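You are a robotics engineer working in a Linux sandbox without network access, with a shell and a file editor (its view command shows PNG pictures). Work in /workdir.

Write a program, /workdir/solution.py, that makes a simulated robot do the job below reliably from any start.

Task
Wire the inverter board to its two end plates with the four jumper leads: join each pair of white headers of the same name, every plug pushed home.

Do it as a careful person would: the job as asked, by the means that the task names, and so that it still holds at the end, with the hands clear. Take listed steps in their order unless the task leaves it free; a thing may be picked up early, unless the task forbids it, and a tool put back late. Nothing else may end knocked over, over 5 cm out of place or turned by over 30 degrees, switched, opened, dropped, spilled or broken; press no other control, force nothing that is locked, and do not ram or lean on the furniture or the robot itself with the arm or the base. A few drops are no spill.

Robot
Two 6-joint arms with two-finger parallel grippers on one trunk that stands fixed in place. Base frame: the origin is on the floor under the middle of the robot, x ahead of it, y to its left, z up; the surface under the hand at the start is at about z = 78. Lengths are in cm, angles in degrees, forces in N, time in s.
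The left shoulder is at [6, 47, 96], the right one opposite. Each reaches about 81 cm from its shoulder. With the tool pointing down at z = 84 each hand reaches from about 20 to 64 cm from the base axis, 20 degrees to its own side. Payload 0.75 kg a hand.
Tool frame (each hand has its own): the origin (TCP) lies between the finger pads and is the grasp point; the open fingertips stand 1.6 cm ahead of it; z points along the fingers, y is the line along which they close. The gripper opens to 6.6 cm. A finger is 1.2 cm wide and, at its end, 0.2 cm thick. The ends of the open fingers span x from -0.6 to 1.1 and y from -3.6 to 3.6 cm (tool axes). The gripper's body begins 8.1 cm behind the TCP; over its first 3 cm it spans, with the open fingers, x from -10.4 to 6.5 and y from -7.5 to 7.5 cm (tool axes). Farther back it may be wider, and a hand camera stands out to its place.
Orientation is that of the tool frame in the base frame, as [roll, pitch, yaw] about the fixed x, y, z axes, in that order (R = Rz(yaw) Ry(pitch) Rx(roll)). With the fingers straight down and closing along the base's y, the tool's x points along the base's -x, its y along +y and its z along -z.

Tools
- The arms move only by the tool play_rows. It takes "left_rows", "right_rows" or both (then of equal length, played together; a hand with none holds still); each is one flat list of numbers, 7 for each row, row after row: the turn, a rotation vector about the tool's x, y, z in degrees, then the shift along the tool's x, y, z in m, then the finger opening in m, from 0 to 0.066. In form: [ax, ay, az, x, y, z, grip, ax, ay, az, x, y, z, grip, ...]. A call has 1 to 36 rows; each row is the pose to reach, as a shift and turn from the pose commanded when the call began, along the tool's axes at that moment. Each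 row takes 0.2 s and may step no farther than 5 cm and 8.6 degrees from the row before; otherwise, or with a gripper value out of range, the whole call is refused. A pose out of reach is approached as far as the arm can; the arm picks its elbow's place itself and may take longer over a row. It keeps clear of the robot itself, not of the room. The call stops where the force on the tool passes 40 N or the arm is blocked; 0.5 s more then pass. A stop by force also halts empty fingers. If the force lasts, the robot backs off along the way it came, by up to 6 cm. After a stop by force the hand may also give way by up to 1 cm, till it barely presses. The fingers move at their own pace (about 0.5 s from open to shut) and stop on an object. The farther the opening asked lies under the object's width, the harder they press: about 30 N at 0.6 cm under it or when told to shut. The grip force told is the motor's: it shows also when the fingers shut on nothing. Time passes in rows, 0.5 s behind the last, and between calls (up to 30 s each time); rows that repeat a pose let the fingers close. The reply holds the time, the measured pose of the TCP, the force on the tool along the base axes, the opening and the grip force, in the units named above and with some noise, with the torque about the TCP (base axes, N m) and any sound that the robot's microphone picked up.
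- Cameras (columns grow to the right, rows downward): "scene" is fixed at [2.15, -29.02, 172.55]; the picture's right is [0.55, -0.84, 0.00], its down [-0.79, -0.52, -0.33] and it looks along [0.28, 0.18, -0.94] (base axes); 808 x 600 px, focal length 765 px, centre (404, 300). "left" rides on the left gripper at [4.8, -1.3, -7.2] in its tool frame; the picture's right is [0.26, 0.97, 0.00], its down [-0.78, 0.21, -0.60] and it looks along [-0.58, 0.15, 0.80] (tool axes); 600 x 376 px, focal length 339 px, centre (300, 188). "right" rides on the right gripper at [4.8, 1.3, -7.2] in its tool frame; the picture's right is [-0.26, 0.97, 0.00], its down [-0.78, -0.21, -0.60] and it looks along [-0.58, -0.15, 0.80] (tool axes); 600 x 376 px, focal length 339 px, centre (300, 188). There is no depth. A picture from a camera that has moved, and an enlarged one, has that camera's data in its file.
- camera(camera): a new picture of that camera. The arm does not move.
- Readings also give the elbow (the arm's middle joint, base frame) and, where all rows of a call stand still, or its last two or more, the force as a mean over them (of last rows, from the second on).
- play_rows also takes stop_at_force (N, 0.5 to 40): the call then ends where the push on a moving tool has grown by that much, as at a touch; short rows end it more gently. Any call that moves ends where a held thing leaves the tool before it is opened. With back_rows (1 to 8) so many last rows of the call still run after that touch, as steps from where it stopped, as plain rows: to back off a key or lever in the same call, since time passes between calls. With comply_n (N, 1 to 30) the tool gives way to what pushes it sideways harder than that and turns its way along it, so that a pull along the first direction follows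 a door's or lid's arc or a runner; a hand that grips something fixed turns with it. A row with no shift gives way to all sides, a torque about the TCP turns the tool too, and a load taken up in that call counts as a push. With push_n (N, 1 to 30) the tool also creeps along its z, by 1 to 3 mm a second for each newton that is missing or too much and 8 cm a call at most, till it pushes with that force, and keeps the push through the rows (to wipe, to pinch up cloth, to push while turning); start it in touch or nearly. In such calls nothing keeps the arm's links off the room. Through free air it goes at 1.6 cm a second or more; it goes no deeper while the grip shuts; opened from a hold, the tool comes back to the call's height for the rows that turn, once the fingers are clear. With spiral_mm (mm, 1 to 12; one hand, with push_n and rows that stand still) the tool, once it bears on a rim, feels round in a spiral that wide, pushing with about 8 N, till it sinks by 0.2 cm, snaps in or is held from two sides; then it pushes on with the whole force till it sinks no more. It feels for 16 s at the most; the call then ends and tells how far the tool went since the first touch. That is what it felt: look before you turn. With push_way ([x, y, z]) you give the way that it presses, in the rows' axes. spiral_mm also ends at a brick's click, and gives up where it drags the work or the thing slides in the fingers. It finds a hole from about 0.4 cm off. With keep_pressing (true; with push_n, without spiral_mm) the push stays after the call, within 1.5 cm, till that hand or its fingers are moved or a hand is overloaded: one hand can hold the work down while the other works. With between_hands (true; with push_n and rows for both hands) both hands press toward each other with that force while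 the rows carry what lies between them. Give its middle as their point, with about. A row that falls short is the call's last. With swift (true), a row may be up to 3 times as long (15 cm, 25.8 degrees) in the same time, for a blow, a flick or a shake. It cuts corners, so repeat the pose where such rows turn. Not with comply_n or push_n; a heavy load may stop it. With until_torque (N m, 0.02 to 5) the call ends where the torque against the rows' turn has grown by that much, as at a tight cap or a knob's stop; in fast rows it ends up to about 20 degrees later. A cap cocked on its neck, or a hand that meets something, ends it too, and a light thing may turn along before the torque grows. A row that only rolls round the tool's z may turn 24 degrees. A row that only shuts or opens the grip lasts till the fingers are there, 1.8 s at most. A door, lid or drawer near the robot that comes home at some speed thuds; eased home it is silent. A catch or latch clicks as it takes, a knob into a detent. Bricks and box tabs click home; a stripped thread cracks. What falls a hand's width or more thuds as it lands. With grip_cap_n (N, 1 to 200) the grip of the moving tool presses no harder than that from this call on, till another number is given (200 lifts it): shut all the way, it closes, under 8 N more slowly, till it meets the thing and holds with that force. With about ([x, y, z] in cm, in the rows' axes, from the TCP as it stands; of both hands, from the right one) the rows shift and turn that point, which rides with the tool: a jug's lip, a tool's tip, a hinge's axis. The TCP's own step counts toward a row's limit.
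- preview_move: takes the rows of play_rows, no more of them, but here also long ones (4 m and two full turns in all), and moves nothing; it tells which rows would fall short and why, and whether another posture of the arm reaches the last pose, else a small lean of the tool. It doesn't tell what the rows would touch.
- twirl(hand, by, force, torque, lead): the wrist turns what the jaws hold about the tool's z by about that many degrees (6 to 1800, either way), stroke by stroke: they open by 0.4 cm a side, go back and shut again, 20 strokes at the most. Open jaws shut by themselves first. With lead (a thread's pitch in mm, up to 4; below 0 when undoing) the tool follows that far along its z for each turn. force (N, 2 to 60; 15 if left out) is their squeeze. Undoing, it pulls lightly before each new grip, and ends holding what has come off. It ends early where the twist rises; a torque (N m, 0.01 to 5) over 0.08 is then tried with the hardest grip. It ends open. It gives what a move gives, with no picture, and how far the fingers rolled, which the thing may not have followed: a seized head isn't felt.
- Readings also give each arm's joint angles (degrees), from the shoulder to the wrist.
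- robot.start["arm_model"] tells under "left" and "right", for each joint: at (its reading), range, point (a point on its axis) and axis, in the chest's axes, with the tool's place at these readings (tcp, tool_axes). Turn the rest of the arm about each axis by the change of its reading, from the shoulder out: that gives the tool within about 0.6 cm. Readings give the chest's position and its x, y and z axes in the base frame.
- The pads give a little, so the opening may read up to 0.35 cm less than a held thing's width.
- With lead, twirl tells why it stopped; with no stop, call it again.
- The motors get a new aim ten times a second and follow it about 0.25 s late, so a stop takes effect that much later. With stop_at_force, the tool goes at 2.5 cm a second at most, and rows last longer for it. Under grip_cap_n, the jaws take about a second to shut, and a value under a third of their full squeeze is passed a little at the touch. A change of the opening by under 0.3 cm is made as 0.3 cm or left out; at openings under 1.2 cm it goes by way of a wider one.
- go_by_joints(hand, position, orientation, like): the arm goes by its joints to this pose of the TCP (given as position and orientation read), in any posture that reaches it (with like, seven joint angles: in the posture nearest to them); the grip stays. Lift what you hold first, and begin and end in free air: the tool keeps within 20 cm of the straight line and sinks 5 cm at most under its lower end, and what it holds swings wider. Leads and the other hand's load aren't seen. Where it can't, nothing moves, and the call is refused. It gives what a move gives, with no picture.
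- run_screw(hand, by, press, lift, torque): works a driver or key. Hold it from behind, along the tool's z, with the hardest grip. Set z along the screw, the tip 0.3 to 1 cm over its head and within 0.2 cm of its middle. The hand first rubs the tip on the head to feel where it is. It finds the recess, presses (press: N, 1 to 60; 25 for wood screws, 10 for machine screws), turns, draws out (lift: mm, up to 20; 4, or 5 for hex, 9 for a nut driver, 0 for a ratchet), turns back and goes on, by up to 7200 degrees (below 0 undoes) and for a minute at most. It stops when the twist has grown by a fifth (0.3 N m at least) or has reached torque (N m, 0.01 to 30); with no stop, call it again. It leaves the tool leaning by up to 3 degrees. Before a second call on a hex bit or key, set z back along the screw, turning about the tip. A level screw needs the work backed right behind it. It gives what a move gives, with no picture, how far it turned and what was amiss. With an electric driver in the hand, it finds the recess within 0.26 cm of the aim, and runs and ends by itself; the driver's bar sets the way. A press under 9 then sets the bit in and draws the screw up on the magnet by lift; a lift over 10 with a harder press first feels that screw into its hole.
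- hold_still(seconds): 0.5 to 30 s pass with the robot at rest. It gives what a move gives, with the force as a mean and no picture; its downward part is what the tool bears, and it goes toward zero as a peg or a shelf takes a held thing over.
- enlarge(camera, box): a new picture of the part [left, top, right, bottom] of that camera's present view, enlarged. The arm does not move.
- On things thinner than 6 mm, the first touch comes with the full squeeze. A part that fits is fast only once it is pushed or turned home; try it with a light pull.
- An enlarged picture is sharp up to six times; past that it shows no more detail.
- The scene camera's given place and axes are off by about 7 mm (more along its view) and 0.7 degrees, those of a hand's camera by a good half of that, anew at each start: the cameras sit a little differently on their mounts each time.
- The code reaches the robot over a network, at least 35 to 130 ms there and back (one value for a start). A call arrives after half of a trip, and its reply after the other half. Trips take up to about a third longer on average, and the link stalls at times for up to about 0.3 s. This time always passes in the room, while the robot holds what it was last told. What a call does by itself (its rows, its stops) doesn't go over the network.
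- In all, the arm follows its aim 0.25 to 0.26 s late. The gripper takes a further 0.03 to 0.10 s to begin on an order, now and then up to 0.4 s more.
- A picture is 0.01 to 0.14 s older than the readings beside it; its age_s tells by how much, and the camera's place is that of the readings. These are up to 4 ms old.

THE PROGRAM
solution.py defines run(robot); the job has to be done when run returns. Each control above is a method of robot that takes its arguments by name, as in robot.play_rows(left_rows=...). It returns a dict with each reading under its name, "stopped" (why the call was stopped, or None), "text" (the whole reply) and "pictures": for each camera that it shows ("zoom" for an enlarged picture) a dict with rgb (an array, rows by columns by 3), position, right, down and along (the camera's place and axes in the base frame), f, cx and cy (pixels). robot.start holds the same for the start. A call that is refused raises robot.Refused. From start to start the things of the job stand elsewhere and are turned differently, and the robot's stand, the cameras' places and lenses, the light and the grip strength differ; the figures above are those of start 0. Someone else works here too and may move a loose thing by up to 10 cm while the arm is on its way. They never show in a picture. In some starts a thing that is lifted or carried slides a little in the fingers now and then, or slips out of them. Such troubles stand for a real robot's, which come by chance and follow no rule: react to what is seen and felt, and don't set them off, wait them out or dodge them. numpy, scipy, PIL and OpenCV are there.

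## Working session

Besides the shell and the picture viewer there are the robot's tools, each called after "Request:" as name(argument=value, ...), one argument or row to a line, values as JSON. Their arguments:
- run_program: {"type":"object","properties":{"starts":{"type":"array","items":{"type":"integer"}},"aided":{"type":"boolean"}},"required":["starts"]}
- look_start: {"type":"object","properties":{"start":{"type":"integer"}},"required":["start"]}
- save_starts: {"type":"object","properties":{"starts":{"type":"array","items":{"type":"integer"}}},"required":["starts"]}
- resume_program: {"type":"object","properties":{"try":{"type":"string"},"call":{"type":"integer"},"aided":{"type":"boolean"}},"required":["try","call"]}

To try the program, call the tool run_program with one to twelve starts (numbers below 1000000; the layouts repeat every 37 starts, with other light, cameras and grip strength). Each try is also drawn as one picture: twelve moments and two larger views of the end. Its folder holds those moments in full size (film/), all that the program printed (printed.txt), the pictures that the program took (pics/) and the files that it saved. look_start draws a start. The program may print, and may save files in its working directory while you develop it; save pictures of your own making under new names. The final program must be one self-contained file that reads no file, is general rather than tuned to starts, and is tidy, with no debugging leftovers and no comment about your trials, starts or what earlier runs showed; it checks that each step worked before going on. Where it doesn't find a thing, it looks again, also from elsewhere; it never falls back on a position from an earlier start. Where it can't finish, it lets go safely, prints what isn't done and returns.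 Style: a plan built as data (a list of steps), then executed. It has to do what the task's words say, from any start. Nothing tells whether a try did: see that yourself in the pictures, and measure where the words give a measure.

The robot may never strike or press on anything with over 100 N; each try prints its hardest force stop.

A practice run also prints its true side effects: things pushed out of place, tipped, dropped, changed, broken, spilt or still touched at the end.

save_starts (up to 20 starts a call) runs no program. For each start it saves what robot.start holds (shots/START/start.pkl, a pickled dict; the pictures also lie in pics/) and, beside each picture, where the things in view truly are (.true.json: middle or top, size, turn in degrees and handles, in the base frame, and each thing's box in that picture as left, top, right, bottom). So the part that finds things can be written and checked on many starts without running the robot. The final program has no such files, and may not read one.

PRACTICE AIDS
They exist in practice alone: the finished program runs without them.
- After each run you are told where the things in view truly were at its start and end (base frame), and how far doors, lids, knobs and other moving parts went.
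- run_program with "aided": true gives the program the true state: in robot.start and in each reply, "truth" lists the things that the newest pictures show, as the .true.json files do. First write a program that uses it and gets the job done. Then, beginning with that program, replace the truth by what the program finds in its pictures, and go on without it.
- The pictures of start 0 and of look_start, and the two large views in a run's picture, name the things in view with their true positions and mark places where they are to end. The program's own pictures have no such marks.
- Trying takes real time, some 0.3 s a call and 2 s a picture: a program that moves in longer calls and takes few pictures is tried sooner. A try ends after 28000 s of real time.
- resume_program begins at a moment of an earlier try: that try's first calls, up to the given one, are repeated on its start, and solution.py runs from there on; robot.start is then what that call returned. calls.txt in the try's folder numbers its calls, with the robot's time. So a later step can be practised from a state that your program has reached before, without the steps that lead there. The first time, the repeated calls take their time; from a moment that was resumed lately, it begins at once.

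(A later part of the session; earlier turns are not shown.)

```bash
cd /workdir && sed -n 620,1060p solution.py
```

```text
GRIPPER = np.vstack([finger_corners(2.2, 1, 3.0)[4:], finger_corners(2.2, -1, 3.0)[4:],
                     block((-2.7, 3.1), (-3.7, 3.7), (-5.0, -5.0)), block((-2.2, 2.2), (-3.8, 3.8), (-8.0, -10.5)),
                     block((-1.6, 1.6), (-5.7, 5.7), (-8.0, -10.5)), block((-1.0, 1.0), (-7.6, 7.6), (-8.0, -10.5)),
                     block((-11.2, -7.0), (-2.4, 2.4), (-10.5, -14.5)), block((-3.5, 3.5), (-3.5, 3.5), (-16.0, -22.0))])
CAMERA = block((0.2, 2.0), (-0.9, 0.9), (-1.6, 0.0))        # its housing, from the camera's place

# What stands on the bench, as boxes in the jig's frame: bench, plate, boards, parts, chart.
FIXTURES = np.array([[(-99, -99, -99), (99, 99, -RIM)], [(-3.2, -21.2, -9), (12, 21.2, -1.7)],
                     [(-1.4, -20, -9), (12, 20, -1.0)], [(2.3, -21, -9), (12, 21, 3.0)], [(11, -1, -9), (30, 21, 10.2)]])


# ---------------------------------------------------------------- a hand with its camera

def pointing(heading, tilt):
    """Tool axes: tilted from straight down toward a heading, with the camera on the opposite side."""
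    z = np.sin(np.radians(tilt)) * unit(heading) - np.cos(np.radians(tilt)) * Z
    return axes_from(-unit(heading), z)


class Hand(Arm):
    """An arm with its camera. fingers is where that camera sees the tool, in the tool frame as read."""
    PICTURE = np.array([600.0, 376.0])

    def __init__(self, robot, side):
        super().__init__(robot, side)
        self.camera = inverse(self.pose) @ View(robot.start['pictures'][side]).pose
        self.focal = robot.start['pictures'][side]['f']
        self.fingers = np.eye(4)

    def view(self, picture, mask=True):
        view = View(picture)
        view.tool = view.pose @ inverse(self.camera)
        for side in (1, -1) * mask:
            view.hide(place(view.tool @ self.fingers, finger_corners(self.width, side, 6.0)))
        return view

    def enlarged(self, corner, zoom):
        box = [float(v) for v in (*corner, *(corner + self.PICTURE / zoom))]
        return self.robot.enlarge(camera=self.side, box=box)['pictures']['zoom']

    def look(self, at=None, zoom=1.0, mask=True):
        """A new view; with at and zoom, enlarged round that point."""
        if at is None:
            return self.view(self.robot.camera(camera=self.side)['pictures'][self.side], mask)
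        p = place(inverse(self.pose @ self.camera), at)
        size = self.PICTURE / zoom
        corner = np.clip(self.PICTURE / 2 + self.focal * p[:2] / p[2] - size / 2, 0, self.PICTURE - size)
        return self.view(self.enlarged(corner, zoom), mask)

    def scan(self, points, zoom):
        """The whole picture at zoom times the size, filled in with enlargements where it shows these points."""
        picture = dict(self.robot.camera(camera=self.side)['pictures'][self.side])
        plain = self.view(picture)
        pixels = plain.pixels(points)
        rgb = cv2.resize(plain.rgb, None, fx=zoom, fy=zoom, interpolation=cv2.INTER_CUBIC)
        width, height = plain.size
        for i, j in np.unique((pixels[plain.shows(pixels)] * zoom // plain.size).astype(int), axis=0):
            tile = np.asarray(self.enlarged(self.PICTURE * (i, j) / zoom, zoom)['rgb'], np.float32)
            patch = rgb[j * height:(j + 1) * height, i * width:(i + 1) * width]
            patch[:] = tile * patch.mean((0, 1)) / tile.mean((0, 1))
        picture.update(rgb=rgb, f=plain.f * zoom, cx=plain.centre[0] * zoom, cy=plain.centre[1] * zoom)
        return self.view(picture)

    def vantage(self, target, heading, slant, distance):
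        """The tool pose from which the camera sees target above the fingers, slant degrees from straight down."""
        axes = pointing(heading, slant - 19)
        eye = target - distance * pointing(heading, slant)[:, 2]
        return frame(axes, eye - axes @ self.camera[:3, 3])

    def find_fingers(self):
        """Measure where the camera sees the fingertips."""
        view = self.look(place(self.pose, [0.25, 0, 1.2]), 1.8, mask=False)
        shape = finger_shape(self.width)
        ray = unit(view.tool[:3, 3] - view.eye)
        starts = seek(view, shape, [shift(ray * d) @ view.tool for d in np.arange(-1.8, 1.9, 0.3)], 2.0, keep=3)
        best = max((fit([view], shape, T, (1.0, 0.4), (0.1, 0.06, 0.03, 0.02)) for T in starts), key=lambda f: f.score)
        if best.score < 0.55:
            raise Trouble('the fingertips were not found in the picture')
        self.fingers = inverse(view.tool) @ best.pose

    def retreat(self, distance):
        """Draw the fingers back along themselves, or else upward and toward the shoulder."""
        home = unit(self.chain.points[0] - self.pose[:3, 3])
        ways = [shift(distance * unit(way)) @ self.pose for way in (-self.pose[:3, 2], Z - self.pose[:3, 2] + home, Z + 2 * home)]
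        self.go(next((T for T in ways if self.reach(T) > 2), ways[0]), pace=1.0)

    def room(self, T, boxes):
        """The gripper's least distance from these boxes with the tool at pose T, both in the jig's frame."""
        points = place(T, np.vstack([GRIPPER, CAMERA + self.camera[:3, 3]]))[:, None]
        beyond = np.maximum(boxes[:, 0] - points, points - boxes[:, 1])
        return (np.linalg.norm(np.maximum(beyond, 0), axis=2) + np.minimum(beyond.max(2), 0)).min()


# ---------------------------------------------------------------- finding the jig

def jig_guesses(view, slots, count=20):
    """Level poses of the jig that put these headers and labels on light patches, behind the mat's edge."""
    xs, ys = np.arange(28, 66, 0.25), np.arange(-50, 50, 0.25)

    def laid_flat(image, height):
        pixels = view.pixels(np.stack(np.broadcast_arrays(xs[:, None], ys, height), -1))
        return np.where(view.shows(pixels), np.log(lookup(cv2.blur(image, (3, 3)), pixels) + 30), np.nan)

    def stands_out(image, size, sides):
        middle = cv2.blur(np.nan_to_num(image), size)
        steps = np.sort([middle - np.roll(image, (-dx, -dy), (0, 1)) for dx, dy in sides], 0)
        return cv2.dilate(np.clip(np.nan_to_num(steps[len(steps) // 4]), 0, 0.4), np.ones((3, 3)))

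    warmth = laid_flat(view.rgb[..., 0], BENCH + 0.6) - laid_flat(view.rgb[..., 1], BENCH + 0.6)
    signs = [(stands_out(laid_flat(view.channels[WHITE], BENCH + 2), (3, 3), [(5, 0), (-4, 0), (0, 7), (0, -7)]), 0, 0),
             (stands_out(laid_flat(view.channels[BRIGHT], BENCH + 0.6), (9, 3), [(3, 0), (-4, 0)]), -2, 0),
             (stands_out(warmth, (3, 3), [(-8, 0), (-12, 0)]), -2, 2),
             (stands_out(warmth, (3, 3), [(-8, 0), (-12, 0)]), -2, -2)]
    found = []
    for yaw, stretch in itertools.product(np.arange(-10, 11, 2.0), (0.86, 0.93, 1.0, 1.07, 1.14)):
        total = 0
        for y, (image, dx, dy) in itertools.product((SLOTS[slots] - SLOTS[slots].mean()) * stretch, signs):
            move = np.round(place(turn(Z, yaw), [dx, y + dy, 0])[:2] / 0.25).astype(int)
            total = total + np.roll(image, -move, (0, 1))
        for i, j in np.argwhere((total == cv2.dilate(total, np.ones((9, 9)))) & (total > 0.6 * total.max())):
            found.append((total[i, j], shift([xs[i], ys[j], BENCH + RIM]) @ turn(Z, yaw)))
    guesses = []
    for _, T in sorted(found, key=lambda entry: -entry[0]):
        if len(guesses) < count and all(gap(T, other)[0] > 1.5 for other in guesses):
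            guesses.append(T)
    return [T @ shift(-SLOTS[slots].mean() * Y) for T in guesses]


def fit_jig(view, guess, slots, reach, plugged=()):
    """The jig's pose near a guess: first from these slots alone, then from all that the view shows."""
    middle = SLOTS[slots].mean()
    whole = jig_shape(middle, plugged)
    near = [part for part in whole if part.name[1] in slots]
    T = guess @ shift(middle * Y)
    ray = T[:3, 3] - view.eye
    poses = [shift(ray * depth) @ nudge(T, np.r_[0, 0, 0, unit(ray) * np.radians(roll)])
             for depth in np.linspace(-0.16, 0.16, 9) for roll in (-4, -2, 0, 2, 4)]
    fits = [fit([view], near, start, (2, 4), (0.25, 0.2, 0.12, 0.08)) for start in seek(view, near, poses, reach, 4)]
    best = max(fits, key=lambda f: f.score)
    if best.score > 0.3:
        best = fit([view], whole, best.pose, (2, 4), (0.3, 0.2, 0.12, 0.08, 0.05), prior=T)
    best.pose = best.pose @ shift(-middle * Y)
    best.slots = [slot for slot in range(len(SLOTS))
                  if max(best.support(('header', slot)), best.support(('label', slot))) > 0.55]
    return best


def levelled(T):
    """The jig's pose with its known height and without tilt."""
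    return frame(axes_from(T[:3, 0], Z), [T[0, 3], T[1, 3], BENCH + RIM])


def label_likeness(view, jig, first, second):
    """How alike two labels are in print and colour; zero where either is hidden."""
    across, along = np.meshgrid(np.linspace(-2.4, -1.55, 14), np.linspace(-1.35, 1.35, 44))
    prints, hues = [], []
    for slot in first, second:
        pixels = view.pixels(place(jig, np.dstack([across, along + SLOTS[slot], np.full_like(along, -1.8)])))
        if view.shows(pixels).mean() < 0.9:
            return 0.0
        patch = cv2.GaussianBlur(lookup(view.rgb, pixels), (0, 0), 1.0)
        ink = patch.max(2) - patch.max(2).mean()
        prints.append(ink / np.sqrt(np.mean(ink ** 2) + 60))
        paper = np.percentile(patch, 80, axis=(0, 1))
        hues.append(paper / paper.max())
    return np.mean(prints[0] * prints[1]) - np.abs(hues[0] - hues[1]).sum()


# ---------------------------------------------------------------- finding plugs and leads

class Ground:
    """A patch of the bench as a view shows it, laid flat. Places on it are in the jig's frame."""
    CELLS = 16      # to the cm

    def __init__(self, view, jig, x_range, y_range, height):
        self.view, self.jig, self.height = view, jig, height - RIM
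        self.corner = np.array([x_range[0], y_range[0]])
        xs, ys = np.arange(*x_range, 1 / self.CELLS), np.arange(*y_range, 1 / self.CELLS)
        self.points = np.stack(np.broadcast_arrays(xs[:, None], ys, self.height), -1)
        self.pixels = view.pixels(place(jig, self.points))
        self.seen = view.shows(self.pixels)

    def disc(self, width):
        return cv2.getStructuringElement(cv2.MORPH_ELLIPSE, (int(width * self.CELLS) | 1,) * 2)

    def by_mat(self):
        """Which places have the mat round them; its colour is taken from in front of the jig."""
        colour = np.log(cv2.blur(lookup(self.view.rgb, self.pixels), (5, 5)) + 15)
        front = self.seen & np.all(np.abs(self.points[..., :2] - [-9, 0]) < [5, 25], -1)
        off = colour - np.median(colour[front], 0)
        mat = self.seen & (np.ptp(off, axis=2) < 0.25) & (np.abs(off[..., 1]) < 0.6)
        return cv2.blur(mat.astype(np.float32), (4 * self.CELLS,) * 2) > 0.2

    def white_spots(self, allowed=True):
        """Places (base frame) of the white things of about a plug's width, the fattest first."""
        white = lookup(self.view.channels[WHITE], self.pixels)
        around = cv2.morphologyEx(cv2.morphologyEx(white, cv2.MORPH_CLOSE, self.disc(0.7)), cv2.MORPH_OPEN, self.disc(2.8))
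        mask = (white > 1.15 * around + 22) & self.seen
        depth = cv2.GaussianBlur(cv2.distanceTransform(mask.astype(np.uint8), cv2.DIST_L2, 3), (0, 0), 2) / self.CELLS
        peaks = np.argwhere((depth == cv2.dilate(depth, self.disc(1.2))) & (depth > 0.22) & allowed)
        spots = []
        for cell in sorted(map(tuple, peaks), key=lambda cell: -depth[cell]):
            if all(np.linalg.norm(self.points[cell] - spot) > 0.6 for spot in spots):
                spots.append(self.points[cell])
        return [place(self.jig, spot) for spot in spots]

    def wire_map(self):
        """From 0 to 1: how much darker than the mat beside it each place is."""
        green = lookup(self.view.channels[GREEN], self.pixels)
        mat = cv2.morphologyEx(np.minimum(green, 1.2 * np.median(green[self.seen])), cv2.MORPH_CLOSE, self.disc(0.9))
        return np.where(self.seen, np.clip(2 - 2 * green / (mat + 1), 0, 1), 0.3).astype(np.float32)

    def sample(self, image, points):
        return lookup(image, (points[..., :2] - self.corner)[..., ::-1] * self.CELLS + 0.5)


def resting(axes, view, spot, level):
    """The plug with these axes that the view shows at spot and whose lowest corner is on that level."""
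    height = level - (np.vstack([PLUG_BODY, PLUG_NOSE]) @ axes[2]).min()
    return frame(axes, view.on_level(view.pixels(spot), height))


def flat_attitudes():
    return [axes_from(Z, place(turn(Z, yaw), X)) for yaw in range(0, 360, 12)]


def usual_rests(first, toward):
    """The poses (jig's frame) that the free plug of a lead in header first comes to rest near: stretched or curled."""
    mirror = np.array([1, toward, 1])
    return [frame(axes_from(key * mirror, tip * mirror), [x, SLOTS[first] + y * toward, 1 - RIM])
            for x, y, key, tip in [(-3.8, 13.3, [-0.92, -0.15, 0.35], [-0.35, 0.58, -0.72]),
                                   (-5.6, 6.5, [-0.48, 0.0, 0.85], [-0.77, -0.46, -0.42])]]


def attitudes_near(view, usual):
    """Axes near those of a pose with which a plug there has its stripe in view."""
    poses = [usual @ turn(X, a) @ turn(Y, b) @ turn(Z, c)
             for a, b, c in itertools.product(range(-36, 37, 12), range(-30, 31, 15), range(-36, 37, 18))]
    return [T[:3, :3] for T in poses if T[:3, 0] @ unit(view.eye - usual[:3, 3]) > 0.4]


def standing_spots(view, usual):
    """The likeliest few places of a plug that stands like this pose and within some cm of it."""
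    spots = []
    for T in seek(view, WIRED_PLUG, [frame(axes, usual[:3, 3]) for axes in attitudes_near(view, usual)], 6, 150, 0.8):
        if all(np.linalg.norm(T[:3, 3] - spot) > 1.2 for spot in spots):
            spots.append(T[:3, 3])
    return spots[:3]


def find_plug(view, poses, reach, sigma=(1.5, (5, 5, 12))):
    """The best fit of a plug near any of these poses, whichever way it is rolled."""
    reaches = (0.15, 0.1, 0.06, 0.03)
    fits = [fit([view], WIRED_PLUG, T, sigma, reaches) for T in seek(view, WIRED_PLUG, poses, reach, 3)]
    best = max(fits, key=lambda f: f.merit)
    if best.score > 0.3:
        others = [best.pose @ turn(X, flip) @ turn(Z, roll) for flip in (0, 180) for roll in range(0, 360, 45)]
        fits = [best] + [fit([view], WIRED_PLUG, T, sigma, reaches) for T in others]
        best = max(fits, key=lambda f: f.merit + 15 * (f.support('stripe') > 0.7))
    return best


def find_standing(view, spot, usual):
    """The best fit of a plug that stands near spot like the usual pose, on the bench or a little over it."""
    poses = [resting(axes, view, spot, usual[2, 3] - below)
             for axes in attitudes_near(view, frame(usual[:3, :3], spot)) for below in (1.0, 0.3)]
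    fits = [fit([view], WIRED_PLUG, T, (1.0, 8), (0.15, 0.1, 0.06, 0.03)) for T in seek(view, WIRED_PLUG, poses, 0.5, 8)]
    best = max(fits, key=lambda f: f.merit * (f.support('stripe') > 0.6), default=None)
    return best and fit([view], WIRED_PLUG, best.pose, (1.0, 8), (0.1, 0.06, 0.03, 0.02))


def find_plugs(ground, allowed, attitudes, limit=24):
    """The fits of all plugs on a patch of ground. attitudes(spot) gives the ways one might lie there."""
    view, found = ground.view, []
    for spot in ground.white_spots(allowed)[:limit]:
        pixel = view.pixels(spot)[None]
        hulls = [cv2.convexHull(view.pixels(place(f.pose, np.vstack([PLUG_BODY, PLUG_NOSE]))).astype(np.float32))
                 for f in found]
        if any(cv2.pointPolygonTest(hull, tuple(map(float, pixel[0])), False) > 0 for hull in hulls):
            continue
        level = spot[2] - ground.height - RIM
        best = find_plug(view, [resting(axes, view, spot, level) for axes in attitudes(spot)], 0.8)
        if best.score > 0.5 and all(gap(best.pose, f.pose)[0] > 0.8 for f in found):
            found.append(best)
    return found


class Lead:
    """A loose lead: its plugs' poses and the course of its wire, in the jig's frame."""

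    def __init__(self, plugs, wire):
        self.plugs, self.wire = plugs, wire
        bodies = [place(T, np.outer(np.linspace(-1, 1, 9), Z))[:, :2] for T in plugs]
        self.course = np.vstack([wire, *bodies])
        self.under = []         # the leads that lie on this one


def trace(ground, darkness, A, B):
    """The wire's course from plug A to plug B, and how well the picture bears it out."""
    share = np.linspace(0, 1, 77)[:, None]
    a, b = place(A, -Z), place(B, -Z)
    handles = a, a - A[:3, 2] * WIRE / 3.3, b - B[:3, 2] * WIRE / 3.3, b
    curve = sum(weight * share ** k * (1 - share) ** (3 - k) * point
                for k, (weight, point) in enumerate(zip((1, 3, 3, 1), handles)))[:, :2]
    steps = np.gradient(curve, axis=0)
    length = np.linalg.norm(steps, axis=1).sum()
    if abs(length - WIRE) > 2.5:
        return curve, 0.0
    across = unit(steps)[:, ::-1] * [1, -1]
    bends = np.sin(np.pi * share * np.arange(1, 5)).T[:, :, None] * across
    for blur, step in ((0.5, 0.25), (0.2, 0.08), (0.08, 0.03)):
        image = cv2.GaussianBlur(darkness, (0, 0), blur * ground.CELLS)
        for order in (0, 1, 0, 1, 2, 3) * 2:
            amounts = np.arange(-5, 6) * step / (order + 1)
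            tries = curve + amounts[:, None, None] * bends[order]
            curve = tries[np.argmax(ground.sample(image, tries).mean(1) - 0.003 * np.abs(amounts) * (order + 1))]
    return curve, ground.sample(image, curve[None]).mean() - 0.04 * abs(length - WIRE)


def wire_on(view, plug):
    """Whether a wire runs over the top of a plug that lies flat."""
    axes = axes_from(Z, plug[:3, 2])
    along, across = np.meshgrid(np.linspace(-0.9, 0.9, 25), np.linspace(-0.38, 0.38, 11))
    top = np.dstack([np.full_like(along, 0.4), across, along])
    green = lookup(view.channels[GREEN], view.pixels(place(frame(axes, plug[:3, 3]), top)))
    return np.mean(green < 0.42 * np.percentile(green, 80)) > 0.05


def find_leads(view, jig):
    """The loose leads that lie flat round the jig."""
    ground = Ground(view, jig, (-24, 10), (-44, 44), 0.3)
    off_jig = (ground.points[..., 0] < -3.0) | (np.abs(ground.points[..., 1]) > 21)
    fits = find_plugs(ground, off_jig & ground.by_mat(), lambda spot: flat_attitudes())
    plugs = []
    for found in fits:
        T, eye = inverse(jig) @ found.pose, place(inverse(jig), view.eye)
        ray = T[:3, 3] - eye
        plugs.append(frame(T[:3, :3], eye + ray * (0.44 - RIM - eye[2]) / ray[2]))
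    darkness = ground.wire_map()
    joins = [(*trace(ground, darkness, plugs[i], plugs[j]), i, j) for i, j in itertools.combinations(range(len(plugs)), 2)]
    leads, used = [], set()
    for wire, merit, i, j in sorted(joins, key=lambda entry: -entry[1]):
        if merit > 0.35 and not used & {i, j}:
            leads.append(Lead([plugs[i], plugs[j]], wire))
            used |= {i, j}
    for i in set(range(len(plugs))) - used:
        if fits[i].score > 0.7 and max(fits[i].support('wire'), fits[i].support('stripe')) > 0.6:
            leads.append(Lead([plugs[i]], place(plugs[i], np.outer(np.linspace(-1, -1 - WIRE, 77), Z))[:, :2]))
    for lead, other in itertools.permutations(leads, 2):
        for T in lead.plugs:
            local = place(inverse(T), np.c_[other.wire, np.full(len(other.wire), T[2, 3])])
            if np.any((np.abs(local[:, 2]) < 0.9) & (np.linalg.norm(local[:, :2], axis=1) < 0.5)):
                lower, upper = (lead, other) if wire_on(view, jig @ T) else (other, lead)
                lower.under.append(upper)
    return leads


# ---------------------------------------------------------------- one hand's work

LOOKOUTS = (41, 30), (48, 26), (33, 26), (41, 42), (44, 16)     # for the search for the jig, to a hand's own side
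FACINGS = (0, 43), (-20, 35), (20, 50), (0, 25)     # veer and slant of the near looks at the headers
# The looks for a lead's free plug: at which of its usual rests, and with what veer, slant and distance.
SEARCHES = (0, 20, 50, 19), (0, 0, 40, 24), (0, 45, 45, 24), (1, 10, 35, 20), (0, -15, 58, 24), (0, 60, 30, 28)
ENTRIES = 6                                         # tries at a header while the plug is held
PUSHES = 4, 9, 14, 19, 24, 28                       # forces that a plug is pushed home with, in turn
SWAYS = (0, -4), (3, 0), (0, 4), (-6, 0)           # sideways forces that free a plug that sticks
HOME = 0.1                                          # the most that a plug may stand over its seat


def grasp(lean, depth=0.0):
    """The tool's pose in a plug's frame: on the body's sides, leaning from the key side toward the wire."""
    axes = axes_from(X + Z, [-np.cos(np.radians(lean)), 0, np.sin(np.radians(lean))])
    tips = [-depth, 0, -0.26 - 0.5 * np.cos(np.radians(lean))]
    return frame(axes, tips - axes @ [0.25, 0, 1.6])


def eased(plug, degrees):
    """A plug's pose turned about its body so that the line of the grip is nearer to level by so much."""
    y = plug[:3, 1] * np.sign(plug[2, 1] + 1e-9)
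    return turn_about(place(plug, -0.5 * Z), np.cross(Z, y), min(degrees, np.degrees(np.arcsin(y[2])))) @ plug


def lies_flat(plug):
    return abs(plug[2, 2]) < 0.35


def lowest(plug):
    return place(plug, np.vstack([PLUG_BODY, PLUG_NOSE]))[:, 2].min()


def over_ground(tool, opening, plug):
    """How far the lower fingertip is over what a plug rests on."""
    return min(place(tool, finger_corners(opening, side, 1.0))[:, 2].min() for side in (1, -1)) - lowest(plug)


def side_slots(sign):
    return [slot for slot, y in enumerate(SLOTS) if y * sign > 0]


class Station:
    """One hand and the four headers on its side. Poses are as this hand reads them."""

    def __init__(self, hand, pairs, plugged):
        self.hand = hand
        self.pairs = pairs      # for each side, the pairs of slots to be joined, with the end plate's first
        self.plugged = plugged  # for each slot that has a plug in it, on either side, whether that is home
        self.slots = side_slots(hand.sign)
        self.lookouts = itertools.cycle(LOOKOUTS)
        self.jig = None
        self.tried = []         # the loose plugs (jig's frame) that the hand has gone for in vain
        self.held = None        # the held plug's pose in the tool frame
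        self.origin = None      # the poses of the tool and of that plug when it was taken
        self.target = None      # the pose of the header that it is to go into
        self.least_lean = None  # the flattest that the tool may lie there

    # ---- getting about

    def header(self, slot):
        return self.jig @ shift(SLOTS[slot] * Y)

    def spare(self, slot, lean):
        """Degrees to spare in the joints on the way to a header with a plug that is held at this lean."""
        header = self.header(slot)
        return min(self.hand.reach(header @ SEATED @ grasp(lean)),
                   self.hand.reach(header @ shift([-4, 0, 4]) @ SEATED @ grasp(lean + 9)))

    def obstacles(self):
        """Boxes in the jig's frame round what stands fast, and round the wires, which give way."""
        headers = [[(-0.7, y - 0.7, -9), (0.6, y + 0.7, 1.2 * (slot in self.plugged))] for slot, y in enumerate(SLOTS)]
        wires = [[(-0.5, SLOTS[max(pair)], -9), (2.0, SLOTS[min(pair)], 8.5)]
                 for pairs in self.pairs.values() for pair in pairs if set(pair) <= set(self.plugged)]
        wires += [[(-0.2, SLOTS[slot] - 0.2, -9), (0.2, SLOTS[slot] + 0.2, 5.0)] for slot in self.plugged]
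        return np.vstack([FIXTURES, headers]), np.array([FIXTURES[0], *wires])

    def travel(self, T, grip=None):
        """Go to pose T by a way that keeps clear of the jig and of the wires that stand on it."""
        hand = self.hand
        ends = [place(pose, hand.TIP) for pose in (hand.pose, T)]
        front = np.inf if self.jig is None else self.jig[0, 3] - 7
        drawn = [np.array([min(p[0], front) if p[2] < BENCH + 15 else p[0], p[1], p[2]]) for p in ends]
        high = [np.array([p[0], p[1], max(p[2], BENCH + 15)]) for p in drawn]
```

```bash
cd /workdir && sed -n 1060,1460p solution.py
```

```text
        high = [np.array([p[0], p[1], max(p[2], BENCH + 15)]) for p in drawn]
        hand.go(T, [drawn[0], *high, drawn[1]], grip)
        hand.renew_aim()

    def overlook(self, x, y):
        return frame(pointing(-self.hand.sign * Y, -5), [x, y, BENCH + 26])

    def stand_by(self, ahead=-11.5, aside=36):
        """Go high up and to the side, from where the camera sees along the jig's front."""
        sign = self.hand.sign
        x, y = np.multiply(LOOKOUTS[0], (1, sign)) if self.jig is None else place(self.jig, [ahead, aside * sign, 0])[:2]
        self.travel(self.overlook(x, y), OPEN)

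    def back_off(self):
        """Put down what is held and draw the hand back from whatever it is at."""
        hand = self.hand
        self.put_back()
        if place(hand.pose, hand.TIP)[2] < BENCH + 6:
            self.let_go()

    def withdraw(self):
        for _ in range(3):
            try:
                with troubles_only(self.hand.robot):
                    self.back_off()
                    return self.stand_by()
            except Trouble as trouble:
                print(f'{self.hand.side} hand, drawing back: {trouble}')

    # ---- the jig

    def jig_fits(self, view, slots):
        """Fits of the jig, wherever it may be in the view, in which more of it shows than these slots."""
        fits = [fit_jig(view, guess, slots, 0.8, self.plugged) for guess in jig_guesses(view, slots)]
        return [found for found in fits if len(found.slots) >= 6]

    def find_jig(self):
        """Look for the jig from one place after another, content with a fainter picture each time."""
        hand = self.hand
        everywhere = np.array(list(itertools.product(range(30, 64, 2), range(-44, 44, 2), [BENCH])))
        for least, (x, y) in zip((0.7, 0.65, 0.6, 0.55, 0.5), self.lookouts):
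            self.travel(self.overlook(x, y * hand.sign), OPEN)
            view = hand.scan(everywhere, 2)
            found = max(self.jig_fits(view, self.slots), key=lambda f: f.score, default=None)
            if found and found.score > least:
                self.jig = levelled(found.pose)
                return
        raise Trouble('the jig was not found')

    def face_headers(self, veer, slant, aim=(0, 0, 0)):
        """A near view of this side's headers and labels, and the jig's pose in it or None."""
        hand = self.hand
        middle = SLOTS[self.slots].mean() * Y
        self.travel(hand.vantage(place(self.jig, middle + aim), place(turn(Z, veer * hand.sign), X), slant, 21), OPEN)
        view = hand.scan(place(self.jig, np.outer(np.linspace(1, 21, 11) * hand.sign, Y) - X), 2)
        found = fit_jig(view, self.jig, self.slots, 3.0, self.plugged)
        if found.score < 0.65 or len(set(found.slots) & set(self.slots)) < 3:
            return view, None
        self.jig = levelled(found.pose @ shift(middle)) @ shift(-middle)
        return view, found.pose

    def read_labels(self):
        """Pair each header of the end plate with the board's header of the same name."""
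        outer, inner, *board = sorted(self.slots, key=lambda slot: -abs(SLOTS[slot]))
        choices = [[(outer, board[0]), (inner, board[1])], [(outer, board[1]), (inner, board[0])]]
        votes = np.zeros(2)
        for veer, slant in FACINGS:
            view, jig = self.face_headers(veer, slant, 0.8 * LABEL.mean(0))
            if jig is not None:
                votes += [sum(label_likeness(view, jig, *pair) for pair in choice) for choice in choices]
            if np.ptp(votes) > 0.8:
                self.pairs[self.hand.side] = choices[votes.argmax()]
                return
        raise Trouble('the labels could not be read')

    # ---- taking a plug

    def plan_grasp(self, plug, opening, slot=None, begun=None, drift=(0, 0, 0)):
        """The best way to take a plug, so that it can go into a slot if one is given: cost, lean and easing.

        The lean and easing that the hand has begun with are given up only for much better ones.
        drift is how far everything round the plug seems to have shifted as the hand came near.
        """
        hand, (fast, wires), to_jig = self.hand, self.obstacles(), inverse(shift(drift) @ self.jig)
        flat, options = lies_flat(plug), []
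        level = flat and abs(plug[2, 1]) < 0.25
        leans = (15, 0, -18, 30) if slot is None else (42, 44, 38, 33, 26) if flat else (48, 41, 55, 62, 70)
        for lean in leans:
            spare_there = room_there = 99
            if slot is not None:
                spare_there = self.spare(slot, lean)
                room_there = hand.room(shift(SLOTS[slot] * Y) @ SEATED @ grasp(lean), FIXTURES)
            for easing in (0,) if level else (16, 24, 32) if flat else (0, 8, 16, 24):
                T = eased(plug, easing) @ grasp(lean)
                spare = min(hand.reach(T), hand.reach(T @ shift(-4.5 * Z)))
                room = min(hand.room(to_jig @ T, fast), room_there)
                low = 0 if level else over_ground(T, opening, plug) - (0 if flat else 0.35)
                twists = slot is not None and not flat and hand.winds(T, self.header(slot) @ SEATED @ grasp(lean))
                cost = (abs(lean - leans[0]) / 25 + (easing / 16) ** 2 + (min(low, 0) / 0.2) ** 2
                        + 2 * max(0, 1.6 - room) ** 2 + (0.5 + flat) * max(0, 1 - hand.room(to_jig @ T, wires)) ** 2
                        + (max(0, 22 - spare) / 12) ** 2 + (max(0, 15 - spare_there) / 12) ** 2
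                        + 2 * twists - 0.8 * ((lean, easing) == begun))
                options.append((cost if min(spare, spare_there) > 2 and room > 0 else np.inf, lean, easing))
        return min(options)

    def fit_plug(self, plug, shape, reach, neighbours=()):
        """The best fit of a plug near where it was; neighbours (in its frame) help to tell it from them."""
        view = self.hand.look(plug[:3, 3], 1.3 if reach > 1 else 4.0)
        ray, starts = unit(plug[:3, 3] - view.eye), [plug]
        if reach > 1:
            group = shape + [part for n, T in enumerate(neighbours) for part in moved(WIRED_PLUG, T, n)]
            starts = [nudge(plug, np.r_[ray * depth, ray * np.radians(roll)]) for depth in (-1.3, 0, 1.3) for roll in (-8, 0, 8)]
            starts, reach = seek(view, group, starts, reach, 2), 0.4
        starts = [nudge(T, np.r_[ray * depth, ray * np.radians(roll)]) for T in starts
                  for depth in (-0.5, 0, 0.5) for roll in (-6, 0, 6)]
        fits = [fit([view], shape, T, (1, 8), (0.15, 0.1, 0.06, 0.03, 0.02)) for T in seek(view, shape, starts, reach, 3)]
        best = max(fits, key=lambda f: f.merit)
        return best

    def see_plug(self, plug, shape, reach, neighbours=()):
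        """Find a plug again near where it was, with a wider search if need be."""
        for reach in reach, max(2.0, 1.4 * reach):
            best = self.fit_plug(plug, shape, reach, neighbours)
            if reach > 1 and 0.4 < best.score < 0.7:
                best = self.fit_plug(best.pose, shape, 0.7)
            if best.score > 0.6 and (best.support('stripe', 1.0) > 0.5 or min(best.support('body'), best.support('nose')) > 0.8):
                return best.pose
        raise Trouble('the plug is not where it was seen')

    def see_held(self):
        """Measure how the plug sits in the fingers; in deep shadow, by its stripe alone."""
        hand = self.hand
        self.feel_held()
        view = hand.look(place(hand.pose @ self.held, -0.1 * Z), 4.0)
        plug = view.tool @ self.held
        turned = range(-50, 51, 10)
        for shape, pitches, least in (PLUG, (0,), 0.55), (PLUG, turned, 0.55), (PLUG[2:], turned, 0.8):
            starts = [plug @ turn_about(PIVOT, Y, pitch) for pitch in pitches]
            fits = [fit([view], shape, T, (0.3, (5, 10, 5)), (0.12, 0.08, 0.05, 0.03, 0.02), axes=plug[:3, :3])
                    for T in seek(view, shape, starts, 0.8, 4)]
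            best = max(fits, key=lambda f: f.merit)
            if best.score > least and best.support('stripe') > 0.6:
                self.held = inverse(view.tool) @ best.pose
                return
        raise Trouble('the plug in the fingers cannot be made out')

    def feel_held(self):
        if self.hand.width < 0.55:
            self.held = None
            raise Trouble('the plug is not in the fingers')

    def take(self, plug, opening, slot=None, shape=WIRED_PLUG, neighbours=()):
        """Grip a plug; gives the pose that it was seen in last."""
        hand, expected = self.hand, plug

        def planned(begun=None):
            cost, *way = self.plan_grasp(plug, opening, slot, begun, offset(expected, plug)[:3])
            if cost == np.inf:
                raise Trouble('the plug is out of reach')
            return way

        def tool(back, aside=0.0):
            depth = 0.33 - 0.5 * abs(np.sin(np.radians(lean))) if lies_flat(plug) else 0.12
            T = eased(plug, easing) @ grasp(lean, depth)
            T = shift(max(0, -over_ground(T, opening, plug) - 0.05) * Z) @ T
            return T @ inverse(hand.fingers) @ shift([aside, 0, -back])

        lean, easing = planned()
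        self.travel(tool(4.5, 1.2), 3.0)
        if np.allclose(hand.fingers, np.eye(4)):
            hand.find_fingers()
        for _ in range(3):
            plug = self.see_plug(plug, shape, 3.2, neighbours)
            lean, easing = planned((lean, easing))
            if hand.swing(tool(2.2)) < 30:
                break
            hand.go(tool(4.0, 0.8), pace=1.0)
        for _ in range(4):
            hand.go(tool(2.2), grip=opening, pace=1.0)
            plug, before = self.see_plug(plug, shape, 0.7), plug
            if gap(plug, before)[0] < 0.35:
                break
        hand.land(tool(0), tool(2.2))
        for tries in range(4):
            plug = self.see_plug(plug, shape, 0.5)
            miss = offset(hand.pose, tool(0))[:3]
            excess = np.abs(miss @ plug[:3, :3]) / [0.17, 0.35, 0.2]
            if excess.max() < (1 if tries < 3 else 2):
                break
            if tries == 3 or excess[1] > 2:
                raise Trouble('the fingers do not get round the plug')
            hand.go(shift(0.5 * tries * miss) @ tool(0), pace=0.2)
        self.held, self.origin = inverse(hand.pose) @ eased(plug, easing), (hand.pose, plug)
        hand.set_grip(0.0)
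        self.feel_held()
        return plug

    def carry(self, T, via=(), pace=1.0):
        """Move with the plug in the fingers."""
        self.hand.go(T, via, pace=pace)
        self.feel_held()

    def let_go(self):
        hand = self.hand
        hand.relax()
        hand.set_grip(max(2.0, min(hand.width, 3.0)))
        self.held = None
        hand.retreat(2.5)

    def put_back(self):
        """Put the held plug down where it was taken."""
        hand = self.hand
        try:
            if self.held is not None and self.origin is not None and hand.width > 0.55:
                tool, plug = self.origin
                tool = shift((max(lowest(plug) - lowest(tool @ self.held), 0) + 0.1) * Z) @ tool
                here, there = place(hand.pose, hand.TIP), place(tool, hand.TIP)
                via = [here + 2 * Z, [min(here[0], self.jig[0, 3] - 5), here[1], here[2] + 3], there + 3 * Z]
                hand.relax()
                self.carry(tool, via, pace=1.5)
                self.let_go()
        finally:
            self.held = None

    # ---- plugging in

    def held_lean(self):
        return np.degrees(np.arctan2(self.held[2, 2], -self.held[2, 0]))

    def cocked(self, tip, upright=False):
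        """The tool pose that has the nose's tip there, with its far outer corner the lowest, or else upright.

        Where the plug has turned in the fingers, the tool follows it no farther than its least lean.
        """
        sign = self.hand.sign
        tip = np.multiply(tip, [1, sign, 1])
        short = self.least_lean - self.held_lean()
        if upright:
            tilt = frame(SEATED[:3, :3]) @ turn_about(PIVOT - NOSE_TIP, Y, max(short, 0))
        else:
            tilt = turn(Y, max(9, short + 5)) @ turn(X, -6 * sign) @ frame(SEATED[:3, :3])
        return self.target @ shift(tip) @ tilt @ shift(-NOSE_TIP) @ inverse(self.held)

    def limit_lean(self):
        """Find the flattest that the bench and the joints let the tool lie with the plug in the header."""
        leans = range(26, 70, 2)
        self.least_lean = next((lean for lean in leans if self.hand.reach(self.target @ SEATED @ grasp(lean)) > 6), leans[0])

    def see_header(self, slot, back, wide):
        """Measure the header's pose from so far back along the line of sight; tells whether it was found."""
        hand, shape = self.hand, jig_shape(SLOTS[slot], self.plugged)
        near = self.cocked([0, 0, 0.4])
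        self.carry(shift(back * unit((near @ hand.camera)[:3, 3] - place(self.target, -0.5 * Z))) @ near)
        if hand.unsure:
            hand.renew_aim()
        if wide:
            self.see_held()
        views = [hand.look()] + ([] if wide else [hand.look(place(self.target, -0.5 * Z), 2.5)])
        for view, corners in itertools.product(views, (PLUG_BODY, PLUG_NOSE)):
            view.hide(place(view.tool @ self.held, corners))
        ray = unit(self.target[:3, 3] - views[0].eye)
        spread = (-2, -1, 0, 1, 2) if wide else (0,)
        starts = [nudge(self.target, np.r_[ray * 0.8 * i, ray * np.radians(2.5 * j)]) for i in spread for j in spread]
        best = max((fit(views[:1], shape, T, (1, 3), (0.2, 0.15, 0.1, 0.06, 0.03))
                    for T in seek(views[0], shape, starts, 2.8 if wide else 0.8, 4)), key=lambda f: f.score)
        if not wide:
            best = fit(views, shape, best.pose, (0.5, 1), (0.05, 0.03, 0.02))
        if best.score > 0.68:
            self.target = best.pose
            self.limit_lean()
        return best.score > 0.68

    def find_header(self, slot):
        """Find the header in a wide search, then measure it from nearer."""
        for back in 7, 9, 5:
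            if self.see_header(slot, back, True) and self.see_header(slot, 5, False):
                return
        raise Trouble('the header is not where it was seen')

    def see_mating(self, depth=0.03):
        """Measure the held plug and the header in one picture; gives the nose's tip in the header's frame."""
        hand = self.hand
        self.feel_held()
        view = hand.look((place(self.target, -0.9 * Z) + place(hand.pose @ self.held, -0.8 * Z)) / 2, 2.8)
        plug = view.tool @ self.held
        shape = [PLUG[0], PLUG[2], Part('nose', PLUG_NOSE, behind=['body'], keep=lambda p: place(
            inverse(self.target) @ plug, p)[:, 2] > 0.45)]
        for pitches in (0,), (-24, -12, 0, 12, 24):
            starts = seek(view, shape, [plug @ turn_about(PIVOT, Y, pitch) for pitch in pitches], 0.6, 2)
            held = max((fit([view], shape, T, (0.15, (3, 6, 3)), (0.1, 0.06, 0.04, 0.02), axes=plug[:3, :3])
                        for T in starts), key=lambda f: f.merit)
            if held.score > 0.7:
                break
        if held.support('stripe') < 0.5:
            raise Trouble('the plug in the fingers cannot be made out')
        self.held = inverse(view.tool) @ held.pose
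        for corners in PLUG_BODY, PLUG_NOSE:
            view.hide(place(held.pose, corners))
        header = self.fit_header(view, self.target, 0.4, (0.3, 0.3, depth), 0.2)
        if header.score < 0.85:
            wider = self.fit_header(view, self.target, 1.2, (1, 1, 0.2), 2)
            header = wider if wider.score > max(0.75, header.score + 0.05) else header
        if header.score > 0.5:
            self.target = header.pose
        return place(inverse(self.target) @ held.pose, NOSE_TIP) * [1, hand.sign, 1]

    @staticmethod
    def fit_header(view, header, reach, *sigma):
        """One header, moved mostly across the line of sight."""
        shape = [Part('header', HEADER)]
        return fit([view], shape, seek(view, shape, [header], reach)[0], sigma, (0.08, 0.05, 0.03, 0.02),
                   prior=header, axes=axes_from(Y, header[:3, 3] - view.eye))

    def held_tilt(self):
        """Degrees by which the held plug's top leans away from the robot."""
        return -np.degrees(self.target[:3, 0] @ self.hand.pose[:3, :3] @ self.held[:3, 2])

    def push(self, tip, force, upright=False, rows=4):
        """Bring the nose's tip toward a place, pushing with this force."""
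        force = self.target[:3, :3] @ np.multiply(force, [1, self.hand.sign, 1])
        point = place(self.held, PIVOT if upright else NOSE_TIP)
        self.hand.bear(self.cocked(tip, upright), force, point, rows)

    def enter(self, bias):
        """Dip a corner of the nose into the mouth, slide it to the mouth's far wall and let it sink.

        bias is how far to aim off, learnt from the misses. Gives the place of the tip, or None.
        """
        start = np.array([-0.17, -0.04, 0.0])
        for height in 0.8, 0.6, 0.6, 0.6:
            self.carry(self.cocked(start + bias + height * Z), pace=0.8)
            miss = np.abs(self.see_mating() - start - bias)[:2].max()
            if miss < 0.2:
                break
        if miss > 0.55:
            raise Astray('the wire holds the plug back')
        self.push(start + bias, [0, 0, -1.0], rows=5)
        tip = self.see_mating()
        if tip[2] > 0.12:
            self.push(start + bias - 0.1 * Z, [0, 0, -2.0])
            tip = self.see_mating()
        lean = self.held_lean()
        for force in 0.8, 1.4, 2.0, 2.6:
            if tip[2] < -0.15 and np.abs(tip[:2]).max() < 0.3:
                return tip
            if not (-0.5 < tip[0] < (0.12 if tip[2] < 0.05 else -0.06) and -0.3 < tip[1] < (0.25 if force < 1 else 0.1)):
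                bias[:2] += 0.4 * (start - tip)[:2] * (force < 1)
                return None
            short = [tip[0] < 0.02 and tip[2] > -0.1 and self.held_lean() > lean - 2.5, tip[1] < -0.06]
            if any(short):
                self.push([min(tip[0] + 0.15 * short[0], 0.03), 0, -0.1], [force * short[0], (force + 0.7) * short[1], -0.7], rows=3)
            self.push([min(tip[0] + 0.1 * short[0], 0), 0, -0.3], [0, 0, -2.0], rows=2)
            tip = self.see_mating()
            if not any(short):
                break
        return tip if tip[2] < 0.03 and abs(tip[1]) < 0.08 and abs(tip[0]) < 0.25 else None

    def right_plug(self, tip):
        """Stand the plug up in the mouth; tells whether it is in. A pull turns it back between the fingers."""
        for pull in 0, 2, 3.5, 5.5, 8:
            self.push([np.clip(tip[0], -0.15, 0.05), 0, -0.4], [-pull, 0, -max(2.5, 0.6 * pull)], True, 6)
            tip = self.see_mating()
            if tip[2] > -0.05 or self.held_tilt() < 5:
                break
        if tip[2] > -0.17 or np.abs(tip[:2]).max() > 0.3:
            return False
        ray = place(inverse(self.target), (self.hand.pose @ self.hand.camera)[:3, 3])
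        self.target = self.target @ shift(ray * tip[0] / ray[0])
        return True

    def push_in(self):
        """Push the plug in, drawing it upright and swaying it where it sticks; tells whether it snapped home."""
        hand, snapped, stuck, depth, pull = self.hand, False, False, 0.0, 0.0
        self.least_lean = max(self.least_lean, self.held_lean() - 2)
        for force in PUSHES:
            pull = np.clip(0.5 * (pull + self.held_tilt()), -0.4, 5)
            pressed_on = snapped
            with contextlib.suppress(Stopped):
                for push in [(*sway, -12) for sway in SWAYS if stuck] + [(-pull, 0, -force)]:
                    self.push([0, 0, -0.9], push, True, 3)
                    snapped |= hand.heard('snap')
            snapped |= hand.heard('snap')
            depth, before = -self.see_mating(0.005)[2], depth
            stuck = depth < min(0.6, before + 0.1) and not snapped
            over_rim = place(inverse(self.target) @ hand.pose @ hand.fingers, [0.75, 0, 1.6])[2]
            if pressed_on or hand.unsure or over_rim < 0.05 or depth > 0.83 and (snapped or force > 15):
                break
        return snapped and depth > 0.6

    def see_seat(self, header, reach):
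        """How far the plug in a header stands over its seat, or None where there is none; and the header's pose."""
        hand, reaches = self.hand, (0.1, 0.06, 0.04, 0.02)
        distance = gap(hand.pose @ hand.camera, header)[0]
        view = hand.look(header[:3, 3], float(np.clip(0.3 * distance / max(reach, 1), 1.5, 6)))
        tie = dict(sigma=((0.5, 0.5, 0.05 * reach), 0.7), axes=axes_from(Y, header[:3, 3] - view.eye))
        starts = [seek(view, socketed(height), [header @ shift(height * Z) @ SEATED], reach)[0] for height in (0, 0.3, 0.6)]
        plug = max((fit([view], [PLUG[0], PLUG[2]], T, reaches=reaches, **tie) for T in starts), key=lambda f: f.merit)
        face = np.array([[(0.43, y, z) for z in np.linspace(-0.7, -0.15, 5)] for y in (0, -0.34, 0.34)])
        shades = lookup(view.channels[GREEN], view.pixels(place(plug.pose, face))).mean(1)
        view.hide(place(plug.pose, PLUG_BODY))
        starts = [plug.pose @ inverse(SEATED) @ shift(-height * Z) for height in np.arange(0, 0.9, 0.15)]
```

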